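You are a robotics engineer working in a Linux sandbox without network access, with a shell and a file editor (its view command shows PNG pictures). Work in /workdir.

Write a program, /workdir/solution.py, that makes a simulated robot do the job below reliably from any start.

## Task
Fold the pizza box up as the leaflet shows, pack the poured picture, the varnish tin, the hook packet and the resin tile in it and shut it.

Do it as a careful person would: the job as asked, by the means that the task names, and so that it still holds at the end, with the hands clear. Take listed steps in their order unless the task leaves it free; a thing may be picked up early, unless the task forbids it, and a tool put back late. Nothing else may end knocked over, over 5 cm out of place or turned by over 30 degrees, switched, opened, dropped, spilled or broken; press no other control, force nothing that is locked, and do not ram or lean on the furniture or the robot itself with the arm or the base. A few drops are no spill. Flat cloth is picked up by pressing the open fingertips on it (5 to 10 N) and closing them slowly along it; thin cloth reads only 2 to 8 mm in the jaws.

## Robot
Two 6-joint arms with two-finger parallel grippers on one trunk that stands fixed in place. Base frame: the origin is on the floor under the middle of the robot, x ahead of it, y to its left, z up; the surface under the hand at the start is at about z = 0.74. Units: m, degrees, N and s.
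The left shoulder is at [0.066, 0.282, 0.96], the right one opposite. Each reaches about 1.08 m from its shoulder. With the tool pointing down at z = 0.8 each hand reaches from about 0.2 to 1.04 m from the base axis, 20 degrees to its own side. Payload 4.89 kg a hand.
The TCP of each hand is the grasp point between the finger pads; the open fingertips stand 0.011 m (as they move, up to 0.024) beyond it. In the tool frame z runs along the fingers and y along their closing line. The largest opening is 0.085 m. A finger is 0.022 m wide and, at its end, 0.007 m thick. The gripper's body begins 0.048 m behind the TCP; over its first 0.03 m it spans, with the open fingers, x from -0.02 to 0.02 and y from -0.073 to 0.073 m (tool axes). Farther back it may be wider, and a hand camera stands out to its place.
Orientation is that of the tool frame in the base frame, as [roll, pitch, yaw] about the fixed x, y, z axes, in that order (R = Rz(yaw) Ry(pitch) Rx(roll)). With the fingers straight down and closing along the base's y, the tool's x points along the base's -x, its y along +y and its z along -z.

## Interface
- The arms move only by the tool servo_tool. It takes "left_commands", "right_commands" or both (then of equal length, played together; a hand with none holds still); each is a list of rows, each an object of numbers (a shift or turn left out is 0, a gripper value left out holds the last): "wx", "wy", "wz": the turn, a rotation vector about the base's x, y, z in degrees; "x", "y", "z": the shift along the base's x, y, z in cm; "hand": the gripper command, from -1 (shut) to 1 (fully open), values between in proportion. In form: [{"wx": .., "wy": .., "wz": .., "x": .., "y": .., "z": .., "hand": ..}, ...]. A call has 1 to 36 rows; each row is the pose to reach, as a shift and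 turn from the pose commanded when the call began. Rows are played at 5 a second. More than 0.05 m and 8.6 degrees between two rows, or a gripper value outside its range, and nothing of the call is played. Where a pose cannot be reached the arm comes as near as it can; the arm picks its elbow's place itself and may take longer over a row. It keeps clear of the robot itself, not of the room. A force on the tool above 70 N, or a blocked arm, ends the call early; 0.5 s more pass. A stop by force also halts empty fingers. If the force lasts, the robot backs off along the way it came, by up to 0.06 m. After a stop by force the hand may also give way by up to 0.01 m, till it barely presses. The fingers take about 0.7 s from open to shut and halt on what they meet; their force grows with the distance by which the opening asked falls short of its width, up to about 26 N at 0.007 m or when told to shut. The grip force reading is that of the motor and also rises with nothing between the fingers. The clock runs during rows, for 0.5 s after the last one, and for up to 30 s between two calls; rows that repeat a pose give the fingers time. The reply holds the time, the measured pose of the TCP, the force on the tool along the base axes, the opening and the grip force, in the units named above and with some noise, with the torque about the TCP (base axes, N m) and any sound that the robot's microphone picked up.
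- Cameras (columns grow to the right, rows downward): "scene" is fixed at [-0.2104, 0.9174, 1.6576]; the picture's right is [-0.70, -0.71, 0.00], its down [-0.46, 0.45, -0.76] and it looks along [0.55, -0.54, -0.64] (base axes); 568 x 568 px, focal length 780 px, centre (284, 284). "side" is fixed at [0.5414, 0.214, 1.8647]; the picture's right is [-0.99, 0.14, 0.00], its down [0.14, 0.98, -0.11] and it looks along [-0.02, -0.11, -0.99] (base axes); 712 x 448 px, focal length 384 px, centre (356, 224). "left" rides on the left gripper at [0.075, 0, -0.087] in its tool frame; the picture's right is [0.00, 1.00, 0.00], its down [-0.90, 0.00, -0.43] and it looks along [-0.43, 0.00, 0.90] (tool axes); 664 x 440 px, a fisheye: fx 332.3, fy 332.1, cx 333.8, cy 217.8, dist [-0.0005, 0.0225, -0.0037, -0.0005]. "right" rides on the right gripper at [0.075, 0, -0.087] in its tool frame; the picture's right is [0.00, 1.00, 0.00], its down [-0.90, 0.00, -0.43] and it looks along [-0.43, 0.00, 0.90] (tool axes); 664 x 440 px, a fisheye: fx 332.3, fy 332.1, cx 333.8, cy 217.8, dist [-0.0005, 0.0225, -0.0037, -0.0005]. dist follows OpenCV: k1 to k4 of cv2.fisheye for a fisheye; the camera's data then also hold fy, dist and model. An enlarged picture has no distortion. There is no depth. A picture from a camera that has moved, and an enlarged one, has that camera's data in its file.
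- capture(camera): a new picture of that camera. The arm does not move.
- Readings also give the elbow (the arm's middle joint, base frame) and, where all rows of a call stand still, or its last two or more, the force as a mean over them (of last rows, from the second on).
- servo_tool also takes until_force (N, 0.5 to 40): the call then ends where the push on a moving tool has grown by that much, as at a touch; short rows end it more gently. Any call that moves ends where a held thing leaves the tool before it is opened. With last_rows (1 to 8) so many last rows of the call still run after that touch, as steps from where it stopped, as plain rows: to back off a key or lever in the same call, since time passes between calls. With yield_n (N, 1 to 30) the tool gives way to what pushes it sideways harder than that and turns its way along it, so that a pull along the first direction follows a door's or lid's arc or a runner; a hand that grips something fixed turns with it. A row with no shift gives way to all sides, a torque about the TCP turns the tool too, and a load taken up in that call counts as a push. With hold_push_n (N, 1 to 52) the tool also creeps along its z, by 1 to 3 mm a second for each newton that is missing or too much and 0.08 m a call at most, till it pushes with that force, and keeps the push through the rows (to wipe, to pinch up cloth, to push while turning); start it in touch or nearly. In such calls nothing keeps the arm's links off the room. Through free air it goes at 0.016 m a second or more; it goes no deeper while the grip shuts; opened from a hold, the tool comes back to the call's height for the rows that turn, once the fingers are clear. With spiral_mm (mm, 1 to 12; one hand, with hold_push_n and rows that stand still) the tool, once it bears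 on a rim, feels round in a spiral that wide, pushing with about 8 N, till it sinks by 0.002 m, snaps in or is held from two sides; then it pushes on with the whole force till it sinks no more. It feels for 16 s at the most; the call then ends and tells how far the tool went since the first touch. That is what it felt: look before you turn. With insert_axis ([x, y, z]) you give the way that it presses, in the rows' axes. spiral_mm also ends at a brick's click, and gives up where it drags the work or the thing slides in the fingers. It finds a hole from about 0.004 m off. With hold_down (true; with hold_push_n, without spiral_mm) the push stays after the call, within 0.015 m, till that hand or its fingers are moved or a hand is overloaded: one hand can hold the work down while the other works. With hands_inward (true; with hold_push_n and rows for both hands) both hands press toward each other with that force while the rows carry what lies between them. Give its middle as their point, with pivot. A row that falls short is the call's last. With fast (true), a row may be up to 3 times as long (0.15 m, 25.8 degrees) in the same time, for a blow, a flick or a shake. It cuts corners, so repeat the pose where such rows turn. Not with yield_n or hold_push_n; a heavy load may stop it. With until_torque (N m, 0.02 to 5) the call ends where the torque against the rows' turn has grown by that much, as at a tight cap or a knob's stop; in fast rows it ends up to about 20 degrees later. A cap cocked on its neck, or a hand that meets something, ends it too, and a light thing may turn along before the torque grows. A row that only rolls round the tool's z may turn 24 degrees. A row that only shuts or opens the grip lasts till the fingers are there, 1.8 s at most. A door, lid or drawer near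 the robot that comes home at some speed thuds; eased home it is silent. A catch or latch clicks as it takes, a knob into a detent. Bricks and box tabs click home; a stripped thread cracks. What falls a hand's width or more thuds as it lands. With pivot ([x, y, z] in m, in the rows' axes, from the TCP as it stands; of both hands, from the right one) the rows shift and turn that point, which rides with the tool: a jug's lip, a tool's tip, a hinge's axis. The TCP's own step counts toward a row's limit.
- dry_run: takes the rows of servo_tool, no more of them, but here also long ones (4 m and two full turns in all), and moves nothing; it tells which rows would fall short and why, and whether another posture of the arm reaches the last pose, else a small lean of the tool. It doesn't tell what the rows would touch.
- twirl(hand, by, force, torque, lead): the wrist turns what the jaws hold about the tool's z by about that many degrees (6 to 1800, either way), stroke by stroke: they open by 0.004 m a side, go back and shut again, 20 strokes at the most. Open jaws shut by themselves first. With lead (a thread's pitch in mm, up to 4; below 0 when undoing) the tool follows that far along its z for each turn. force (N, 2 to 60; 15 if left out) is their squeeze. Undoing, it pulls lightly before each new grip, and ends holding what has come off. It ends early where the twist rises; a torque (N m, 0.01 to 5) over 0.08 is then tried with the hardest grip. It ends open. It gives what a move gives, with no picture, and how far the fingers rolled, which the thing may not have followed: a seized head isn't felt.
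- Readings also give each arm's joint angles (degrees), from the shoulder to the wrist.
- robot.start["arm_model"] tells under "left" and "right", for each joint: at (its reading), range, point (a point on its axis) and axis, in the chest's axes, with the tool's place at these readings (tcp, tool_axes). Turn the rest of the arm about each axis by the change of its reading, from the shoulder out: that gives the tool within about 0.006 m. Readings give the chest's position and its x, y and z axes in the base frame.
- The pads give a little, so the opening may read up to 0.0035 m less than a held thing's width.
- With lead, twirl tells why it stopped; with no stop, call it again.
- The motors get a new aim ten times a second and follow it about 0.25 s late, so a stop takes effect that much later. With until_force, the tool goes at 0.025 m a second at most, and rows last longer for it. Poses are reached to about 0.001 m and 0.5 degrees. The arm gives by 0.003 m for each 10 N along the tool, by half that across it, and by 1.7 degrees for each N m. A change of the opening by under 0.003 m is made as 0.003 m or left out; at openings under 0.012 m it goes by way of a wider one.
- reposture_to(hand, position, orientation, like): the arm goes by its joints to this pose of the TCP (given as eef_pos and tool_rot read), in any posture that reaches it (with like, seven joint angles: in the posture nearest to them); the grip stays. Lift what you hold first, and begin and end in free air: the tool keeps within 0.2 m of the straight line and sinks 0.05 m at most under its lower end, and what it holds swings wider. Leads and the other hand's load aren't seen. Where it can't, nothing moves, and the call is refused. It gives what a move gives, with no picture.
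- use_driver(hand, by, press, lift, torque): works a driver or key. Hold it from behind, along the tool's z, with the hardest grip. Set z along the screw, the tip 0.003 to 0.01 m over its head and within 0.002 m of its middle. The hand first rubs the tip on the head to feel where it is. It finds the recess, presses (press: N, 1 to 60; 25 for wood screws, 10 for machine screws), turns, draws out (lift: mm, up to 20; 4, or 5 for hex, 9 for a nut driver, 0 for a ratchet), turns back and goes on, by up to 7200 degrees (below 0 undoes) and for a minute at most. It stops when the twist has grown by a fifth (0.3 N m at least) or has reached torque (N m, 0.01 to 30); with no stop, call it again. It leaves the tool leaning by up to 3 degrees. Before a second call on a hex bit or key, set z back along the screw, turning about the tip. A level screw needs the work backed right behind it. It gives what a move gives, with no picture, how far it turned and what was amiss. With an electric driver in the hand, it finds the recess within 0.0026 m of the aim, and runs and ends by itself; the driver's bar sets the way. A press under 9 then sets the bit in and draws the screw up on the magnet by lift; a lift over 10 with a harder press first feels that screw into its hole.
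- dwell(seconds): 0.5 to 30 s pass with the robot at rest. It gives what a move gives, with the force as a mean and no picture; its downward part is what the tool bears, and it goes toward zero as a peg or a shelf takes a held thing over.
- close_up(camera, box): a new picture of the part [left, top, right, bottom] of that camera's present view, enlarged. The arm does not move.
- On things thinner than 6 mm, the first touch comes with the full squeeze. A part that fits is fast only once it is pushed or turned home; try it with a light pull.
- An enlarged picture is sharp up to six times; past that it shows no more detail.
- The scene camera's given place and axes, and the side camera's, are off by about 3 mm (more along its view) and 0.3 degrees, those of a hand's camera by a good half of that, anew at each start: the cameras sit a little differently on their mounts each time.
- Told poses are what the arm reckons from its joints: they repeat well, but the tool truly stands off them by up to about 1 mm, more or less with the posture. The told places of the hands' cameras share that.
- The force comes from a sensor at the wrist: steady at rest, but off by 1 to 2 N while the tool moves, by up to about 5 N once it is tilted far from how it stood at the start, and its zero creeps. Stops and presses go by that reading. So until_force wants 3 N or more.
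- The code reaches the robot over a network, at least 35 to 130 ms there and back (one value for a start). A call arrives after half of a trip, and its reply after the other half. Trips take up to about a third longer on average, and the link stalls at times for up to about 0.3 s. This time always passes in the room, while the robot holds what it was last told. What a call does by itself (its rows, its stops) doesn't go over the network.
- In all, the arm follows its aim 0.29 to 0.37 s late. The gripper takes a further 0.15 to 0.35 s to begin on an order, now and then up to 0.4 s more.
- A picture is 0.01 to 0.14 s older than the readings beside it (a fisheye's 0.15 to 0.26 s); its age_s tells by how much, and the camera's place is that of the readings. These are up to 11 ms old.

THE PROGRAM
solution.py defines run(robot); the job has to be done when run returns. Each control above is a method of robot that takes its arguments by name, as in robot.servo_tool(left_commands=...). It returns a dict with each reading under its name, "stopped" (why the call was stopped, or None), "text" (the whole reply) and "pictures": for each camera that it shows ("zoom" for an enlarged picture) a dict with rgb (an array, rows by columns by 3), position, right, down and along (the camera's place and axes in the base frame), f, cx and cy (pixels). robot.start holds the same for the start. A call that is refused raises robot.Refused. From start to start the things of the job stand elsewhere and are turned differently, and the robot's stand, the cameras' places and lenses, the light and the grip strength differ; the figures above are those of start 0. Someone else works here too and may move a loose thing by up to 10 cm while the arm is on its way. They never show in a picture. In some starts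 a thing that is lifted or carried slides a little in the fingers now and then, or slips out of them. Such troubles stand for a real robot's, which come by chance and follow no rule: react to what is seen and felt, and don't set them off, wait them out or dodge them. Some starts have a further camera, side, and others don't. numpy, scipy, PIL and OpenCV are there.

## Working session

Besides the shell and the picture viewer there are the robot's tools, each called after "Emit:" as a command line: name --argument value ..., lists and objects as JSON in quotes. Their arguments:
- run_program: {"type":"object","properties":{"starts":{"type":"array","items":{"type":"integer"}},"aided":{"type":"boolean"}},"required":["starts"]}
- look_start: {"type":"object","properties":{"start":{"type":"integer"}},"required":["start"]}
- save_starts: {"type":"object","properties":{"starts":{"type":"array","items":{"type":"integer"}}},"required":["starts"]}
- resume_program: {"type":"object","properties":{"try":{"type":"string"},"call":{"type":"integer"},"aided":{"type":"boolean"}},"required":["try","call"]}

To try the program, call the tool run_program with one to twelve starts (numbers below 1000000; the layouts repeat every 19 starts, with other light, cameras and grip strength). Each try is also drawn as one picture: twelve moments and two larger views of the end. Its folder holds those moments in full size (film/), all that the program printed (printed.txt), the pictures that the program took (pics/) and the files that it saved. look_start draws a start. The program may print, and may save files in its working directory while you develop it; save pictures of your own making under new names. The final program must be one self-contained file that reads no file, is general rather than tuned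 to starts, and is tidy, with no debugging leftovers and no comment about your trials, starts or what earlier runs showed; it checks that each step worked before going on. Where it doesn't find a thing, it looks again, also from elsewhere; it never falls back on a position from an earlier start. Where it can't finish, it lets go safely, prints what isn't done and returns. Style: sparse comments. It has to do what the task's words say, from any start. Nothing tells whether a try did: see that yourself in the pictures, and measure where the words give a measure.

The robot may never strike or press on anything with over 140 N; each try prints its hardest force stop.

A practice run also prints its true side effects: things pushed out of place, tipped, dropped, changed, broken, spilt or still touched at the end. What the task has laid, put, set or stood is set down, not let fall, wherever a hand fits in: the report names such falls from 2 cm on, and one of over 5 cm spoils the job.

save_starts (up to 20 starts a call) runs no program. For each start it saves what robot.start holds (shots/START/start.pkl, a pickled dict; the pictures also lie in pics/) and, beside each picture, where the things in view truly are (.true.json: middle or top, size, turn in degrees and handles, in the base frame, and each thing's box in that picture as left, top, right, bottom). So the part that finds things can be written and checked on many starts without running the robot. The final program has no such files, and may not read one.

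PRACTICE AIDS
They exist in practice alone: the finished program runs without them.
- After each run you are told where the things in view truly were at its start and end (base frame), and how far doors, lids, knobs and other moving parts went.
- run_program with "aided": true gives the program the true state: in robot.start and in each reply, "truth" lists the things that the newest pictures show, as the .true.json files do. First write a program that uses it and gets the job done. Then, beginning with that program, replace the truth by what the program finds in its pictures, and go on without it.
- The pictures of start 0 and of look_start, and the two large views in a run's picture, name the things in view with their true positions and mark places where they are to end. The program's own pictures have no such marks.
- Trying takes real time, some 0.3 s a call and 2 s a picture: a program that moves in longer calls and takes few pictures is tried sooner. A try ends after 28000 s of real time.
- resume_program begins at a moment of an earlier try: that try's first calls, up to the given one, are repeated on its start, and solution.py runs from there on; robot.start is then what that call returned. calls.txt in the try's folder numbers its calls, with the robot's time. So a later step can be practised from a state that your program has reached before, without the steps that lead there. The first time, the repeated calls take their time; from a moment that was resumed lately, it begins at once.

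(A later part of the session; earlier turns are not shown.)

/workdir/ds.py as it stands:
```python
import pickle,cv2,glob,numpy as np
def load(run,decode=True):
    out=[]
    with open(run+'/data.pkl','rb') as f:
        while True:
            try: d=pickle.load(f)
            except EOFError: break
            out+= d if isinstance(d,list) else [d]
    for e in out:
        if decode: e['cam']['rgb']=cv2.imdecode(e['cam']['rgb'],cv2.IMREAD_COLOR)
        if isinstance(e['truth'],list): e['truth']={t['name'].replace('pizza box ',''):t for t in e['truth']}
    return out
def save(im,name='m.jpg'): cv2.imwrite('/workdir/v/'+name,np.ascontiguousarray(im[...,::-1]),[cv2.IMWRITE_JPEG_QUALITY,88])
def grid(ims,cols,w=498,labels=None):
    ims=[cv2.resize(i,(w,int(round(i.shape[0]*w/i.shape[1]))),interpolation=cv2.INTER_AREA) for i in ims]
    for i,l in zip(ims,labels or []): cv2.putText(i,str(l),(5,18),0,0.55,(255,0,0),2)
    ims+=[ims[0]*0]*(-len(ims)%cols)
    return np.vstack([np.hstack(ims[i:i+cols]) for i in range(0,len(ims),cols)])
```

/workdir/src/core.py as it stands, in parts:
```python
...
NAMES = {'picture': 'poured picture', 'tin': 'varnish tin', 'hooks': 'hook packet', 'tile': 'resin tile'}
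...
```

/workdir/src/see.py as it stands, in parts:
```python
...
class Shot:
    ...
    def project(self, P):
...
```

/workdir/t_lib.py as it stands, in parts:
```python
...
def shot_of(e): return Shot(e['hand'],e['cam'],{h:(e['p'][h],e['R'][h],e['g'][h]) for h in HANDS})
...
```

Emit:
resume_program --try "048_start44" --call 249 --aided true

```text
start 44: the program ran to its end; ended at 1273 s after 352 calls; force stops 0; side effects: home varnish was dropped, not set down; picture: runs/050_start44/film.png
truly, at the start (base frame, m): pizza box middle [0.709, -0.025, 0.741], turned 160.0 degrees; poured picture middle [0.681, 0.353, 0.748], turned 142.0 degrees; pizza box inside top [0.708, -0.027, 0.743], turned 160.0 degrees; varnish tin middle [0.563, 0.153, 0.749], turned 24.0 degrees; hook packet middle [0.607, -0.462, 0.749], turned 178.0 degrees; resin tile middle [0.736, -0.397, 0.748], turned -114.0 degrees; pizza box right front ear middle [0.641, 0.129, 0.741], turned to -0.0 degrees (shut 90.0, open 0.0); pizza box right side middle [0.6, 0.014, 0.741], turned to 0.0 degrees (shut 90.0, open 0.0); pizza box lid middle [0.629, -0.248, 0.741], turned to 0.0 degrees (shut 90.0, open 0.0); pizza box lid flap middle [0.592, -0.352, 0.741], turned to 0.0 degrees (shut 90.0, open 0.0); pizza box right lid wing middle [0.529, -0.215, 0.741], turned to 0.0 degrees (shut 90.0, open 0.0); pizza box left lid wing middle [0.728, -0.286, 0.741], turned to 0.0 degrees (shut 90.0, open 0.0); pizza box front wall middle [0.75, 0.089, 0.741], turned to -0.0 degrees (shut 90.0, open 0.0); pizza box wall top middle [0.759, 0.114, 0.741], turned to -0.0 degrees (shut 90.0, open 0.0); pizza box back wall middle [0.668, -0.139, 0.741], turned to -0.0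 degrees (shut 90.0, open 0.0); pizza box inner wall middle [0.768, 0.14, 0.741], turned to 0.0 degrees (shut 90.0, open 0.0)
truly, at the end (base frame, m): pizza box middle [0.529, -0.002, 0.741], turned -177.0 degrees; poured picture middle [0.523, -0.057, 0.751], turned 92.0 degrees; pizza box inside top [0.529, -0.004, 0.743], turned -177.0 degrees; varnish tin middle [0.529, 0.456, 0.749], turned -28.0 degrees; hook packet middle [0.583, 0.002, 0.76], turned -80.0 degrees; resin tile middle [0.514, 0.021, 0.751], turned -87.0 degrees; pizza box wall top middle [0.524, 0.091, 0.789], turned to 90.6 degrees (shut 90.0, open 0.0); pizza box inner wall middle [0.524, 0.087, 0.766], turned to 88.5 degrees (shut 90.0, open 0.0); pizza box front wall middle [0.524, 0.094, 0.766], turned to 89.4 degrees (shut 90.0, open 0.0); pizza box right side middle [0.437, -0.007, 0.766], turned to 90.0 degrees (shut 90.0, open 0.0); pizza box right front ear middle [0.462, 0.088, 0.766], turned to 89.6 degrees (shut 90.0, open 0.0); pizza box left front ear middle [0.587, 0.094, 0.766], turned to 89.6 degrees (shut 90.0, open 0.0); pizza box left side middle [0.62, 0.002, 0.766], turned to 89.3 degrees (shut 90.0, open 0.0); pizza box right back ear middle [0.469, -0.1, 0.765], turned to 86.0 degrees (shut 90.0, open 0.0); pizza box left back ear middle [0.598, -0.095, 0.766], turned to 85.3 degrees (shut 90.0, open 0.0); pizza box back wall middle [0.534, -0.122, 0.749], turned to 17.1 degrees (shut 90.0, open 0.0)
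truly, parts that move: pizza box right front ear turns from 90 (shut) to 0 (open) degrees: -0 at the start, -77.4 to 146.6 on the way, 89.6 at the end; pizza box right side turns from 90 (shut) to 0 (open) degrees: 0 at the start, 0 to 160.5 on the way, 90 at the end; pizza box lid turns from 90 (shut) to 0 (open) degrees: 0 at the start, -0.5 to 14.7 on the way, 0.4 at the end; pizza box lid flap turns from 90 (shut) to 0 (open) degrees: 0 at the start, 0 to 98.1 on the way, 55.7 at the end; pizza box right lid wing turns from 90 (shut) to 0 (open) degrees: 0 at the start, 0 to 160.6 on the way, 94.9 at the end; pizza box left lid wing turns from 90 (shut) to 0 (open) degrees: 0 at the start, 0 to 160.4 on the way, 95 at the end; pizza box front wall turns from 90 (shut) to 0 (open) degrees: -0 at the start, -0.2 to 90.6 on the way, 89.4 at the end; pizza box wall top turns from 90 (shut) to 0 (open) degrees: -0 at the start, -0.2 to 97.8 on the way, 90.6 at the end
```

```bash
cd /workdir && ./P
```

```text
### /workdir/runs/050_start44
DROP picture [45 -96]
seek top picture [26 -142 0] y-101 err[0 -0] z8 tilt0 | t0:0.98+0.67 s0:0.73+0.77 t35:0.78+0.49
DROP tin [-29 -94]
seek askew tin [-30 -180 0] y90 err[-2 3] z9 tilt180 | t0:0.64+0.41 b0:0.64+0.41 b18:0.50+0.38
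way_out [9 -50 0]
734 free<transfer F[-30 -185 42]f[1 1 1]w0 
737 free<transfer F[-21 -234 42]f[1 3 5]w0 
seek askew tin [-23 -228 0] y90 err[-2 0] z9 tilt180 | t0:0.76+0.39 b0:0.76+0.39 t18:0.46+0.44
way_out [1 -50 0]
759 free<transfer F[-22 -233 42]f[0 0 -0]w0 
763 free<transfer F[-20 -282 42]f[0 2 4]w0 
seek askew tin [-20 -279 0] y90 err[-1 2] z9 tilt180 | t0:0.77+0.41 b0:0.77+0.41 b18:0.50+0.47
way_out [-2 -50 0]
786 free<transfer F[-19 -283 42]f[0 0 -0]w0 
789 free<transfer F[-21 -332 42]f[0 3 5]w0 
seek askew tin [-22 -323 0] y90 err[-3 -1] z9 tilt180 | b0:0.73+0.36 t0:0.73+0.36 b18:0.49+0.42
way_out [1 -50 0]
815 free<transfer F[-22 -328 42]f[0 1 -0]w0 
819 free<transfer F[-20 -378 42]f[0 3 5]w0 
seek top tin [-19 -374 0] y90 err[1 2] z9 tilt180 | t0:0.75+0.42 b0:0.75+0.42 t18:0.49+0.44
see_item !!NO tin [-19 -374 0] y90 err[1 2] z9 tilt180
seek askew tin [-21 -371 0] y90 err[-2 -1] z9 tilt180 | t0:0.74+0.36 b0:0.74+0.36 t18:0.52+0.44
way_out [-0 -50 0]
863 free<transfer F[-21 -376 42]f[1 0 -0]w0 
866 free<transfer F[-21 -425 42]f[1 2 5]w0 
seek askew tin [-19 -420 0] y90 err[1 -0] z9 tilt180 | t0:0.72+0.41 b0:0.72+0.41 t18:0.50+0.42
way_out [-2 -50 0]
893 free<transfer F[-18 -425 42]f[1 1 -0]w0 
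896 free<transfer F[-21 -475 42]f[1 2 2]w0 
seek askew tin [-24 -470 0] y90 err[-3 2] z9 tilt180 | t0:0.74+0.38 b0:0.74+0.38 t18:0.47+0.49
!!FAILED the varnish tin does not lie in the box
DROP hooks [67 -1]
seek side hooks [64 -6 3] y-139 err[1 4] z35 tilt46 | s0:0.82+0.53 b0:0.68+0.50 t0:0.62+0.48
way_out [26 -23 0]
969 free<transfer L[68 -10 80]f[-1 0 0]w0 
972 free<transfer L[94 -33 73]f[-2 2 4]w0 box[8.3 -2.1]y-0 
seek end hooks [76 -23 3] y-159 err[5 13] z32 tilt54 | e0:0.69+0.47 s0:0.78+0.39 b0:0.63+0.54
way_out [-33 12 0]
1003 free<transfer F[72 -21 57]f[1 0 -0]w0 
seek top hooks [65 2 3] y10 err[0 2] z22 tilt19 | t0:0.97+0.57 b0:0.84+0.57 b18:0.77+0.64
way_out [-68 -22 0]
1040 free<pick L[65 1 57]f[-1 0 1]w0 
1045 free<pick L[-4 -20 36]f[1 1 -0]w0 
seek top hooks [66 3 3] y14 err[3 1] z22 tilt18 | t0:0.99+0.53 s0:0.86+0.57 b0:0.90+0.53
way_out [-65 -21 0]
1088 free<pick L[62 0 56]f[-1 0 0]w0 
1093 free<pick L[-5 -20 35]f[-0 -0 -0]w0 
seek side hooks [63 -3 3] y-166 err[2 6] z21 tilt17 | s0:0.88+0.63 t0:0.99+0.50 t18:0.89+0.56
way_out [34 -9 0]
1126 free<transfer L[68 -4 54]f[-1 1 1]w0 
1129 free<transfer L[102 -13 53]f[-2 -0 4]w0 back=16 box[23.0 -6.5]y-3 
seek askew hooks [84 -6 18] y8 err[-1 4] z21 tilt17 | t18:1.00+0.61 t0:0.89+0.65 b18:0.84+0.61
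way_out [-83 -13 0]
1174 free<transfer F[79 -7 53]f[1 0 -0]w0 
1180 free<transfer F[-5 -20 47]f[1 1 -1]w0 box[-20.7 4.3]y3 
seek top hooks [34 -1 3] y14 err[1 1] z20 tilt17 | t0:1.03+0.62 b0:0.87+0.62 t18:0.92+0.52
1214 carry<dev_carry L[185 242 62]f[-1 0 -1]w34 !!['stopped in row 9 (right hand): LEFT']
!!SNAG carry<dev_carry ('stopped in row 9 (right hand): the held thing left the tool; the commanded pose is now the measure
seek top tile [186 320 0] y92 err[-1 2] z8 tilt0 | t0:1.02+0.71 t18:0.90+0.54 s0:0.52+0.51
```

```bash
cd /workdir && cat > t_dr.py <<'EOF'
from t_lib import *
D=[e for e in load('runs/'+sys.argv[1]) if e['tag'].startswith('seek')]
G=[D[i:i+3] for i in range(0,len(D),3)]
ims=[];labels=[]
name=sys.argv[2]
for k in map(int,sys.argv[3:]):
    for e in G[k]:
        s=shot_of(e); t=e['truth'].get(NAMES[name]); 
        c=s.project(np.array(t['centre'])) if t else (332,220)
        x=int(np.clip(c[0]-110,0,444)); y=int(np.clip(c[1]-85,0,270))
        ims.append(cv2.resize(s.rgb[y:y+170,x:x+220],None,fx=1.2,fy=1.2,interpolation=cv2.INTER_CUBIC)); labels.append('%d %.0f'%(k,e['clock']))
print(len(G),[round(g[0]['clock']) for g in G])
save(grid(ims,6,w=264,labels=labels),'dr.jpg')
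EOF
python3 t_dr.py 050_start44 hooks 9 10 11 12 14 15; cp v/dr.jpg v/dr1.jpg; python3 t_dr.py 050_start44 tin 1 4 >/dev/null; python3 -c "
import cv2,numpy as np
cv2.imwrite('v/dr.jpg',np.vstack([cv2.imread('v/dr1.jpg'),cv2.imread('v/dr.jpg')]))"
```

```text
17 [589, 717, 743, 769, 795, 824, 842, 872, 902, 942, 976, 1007, 1049, 1097, 1133, 1184, 1218]
```

View /workdir/v/dr.jpg

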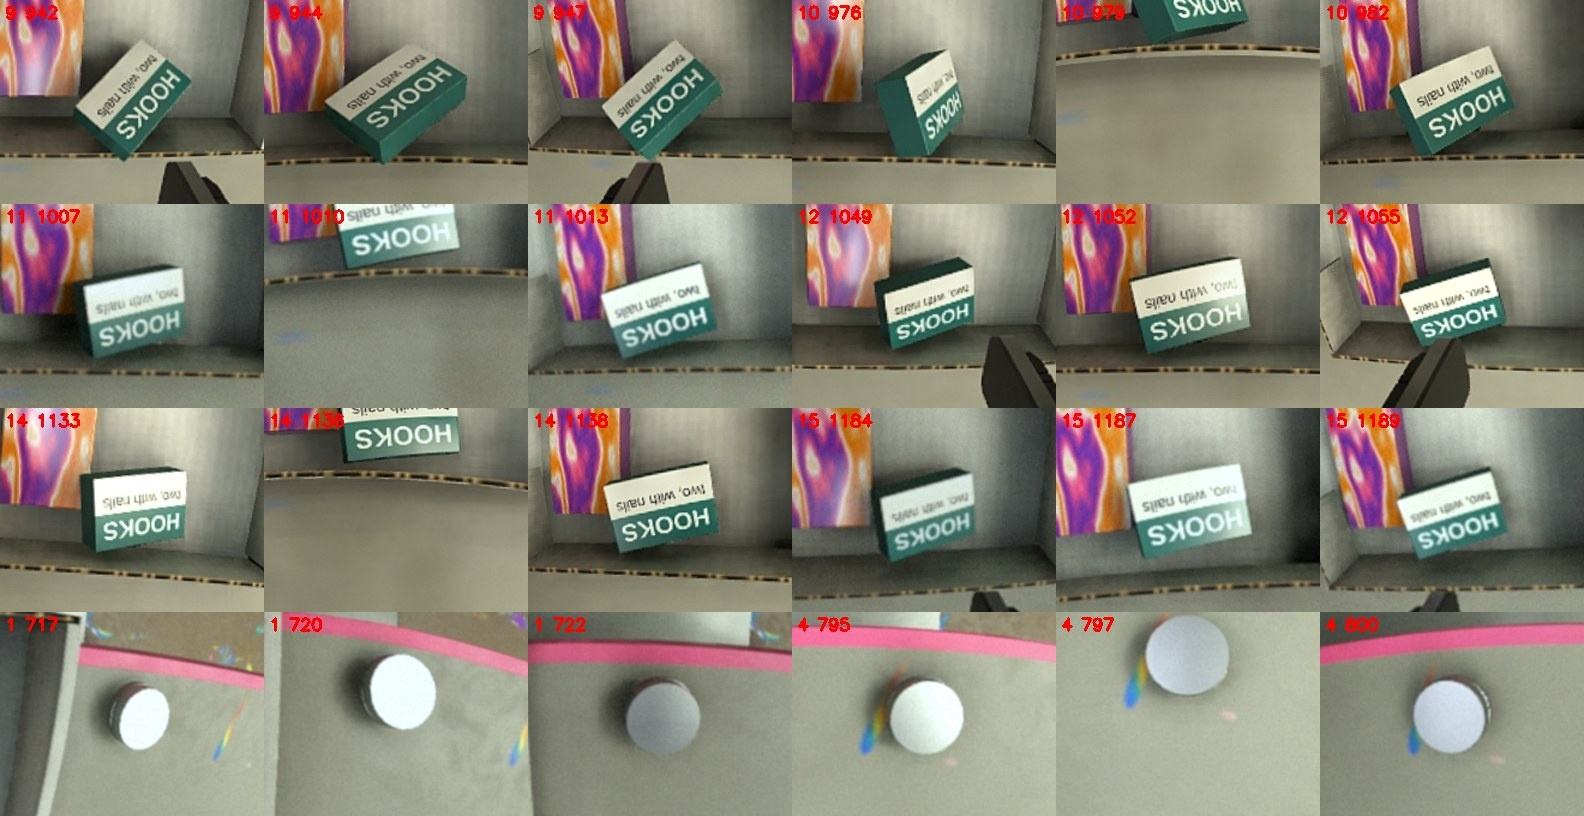

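```bash
cd /workdir && ls && wc -l src/*.py old/src_048/*.py
```

```text
L
P
__pycache__
ds.py
geo.py
jumps.py
layouts.pkl
mk.sh
mont.py
mounts.pkl
mounts.py
old
pics
runs
shots
solution.py
src
start0
t_c22.py
t_cal.py
t_close.py
t_col.py
t_conf.py
t_conf2.py
t_conf3.py
t_dr.py
t_find.py
t_geo.py
t_h24.py
t_items.py
t_lay.py
t_lib.py
t_misc.py
t_ov.py
t_reach.py
t_reach2.py
t_rect.py
t_show.py
t_si.py
t_track.py
tab.py
top.py
top2.py
util.py
v
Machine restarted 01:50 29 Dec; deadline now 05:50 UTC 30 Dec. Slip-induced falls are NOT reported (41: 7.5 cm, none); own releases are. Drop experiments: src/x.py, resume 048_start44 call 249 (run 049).
Added seek/free/way_out/faces (old/src_048 = before). src/inject.py injects rim drops; ./P prints item log
   138 src/aid.py
   256 src/bench.py
   221 src/core.py
    26 src/inject.py
   664 src/job.py
   168 src/log.py
    20 src/resume.py
   482 src/see.py
    14 src/x.py
   138 old/src_048/aid.py
   239 old/src_048/bench.py
   221 old/src_048/core.py
   621 old/src_048/job.py
   166 old/src_048/log.py
    20 old/src_048/resume.py
   466 old/src_048/see.py
    37 old/src_048/x.py
  3897 total
```

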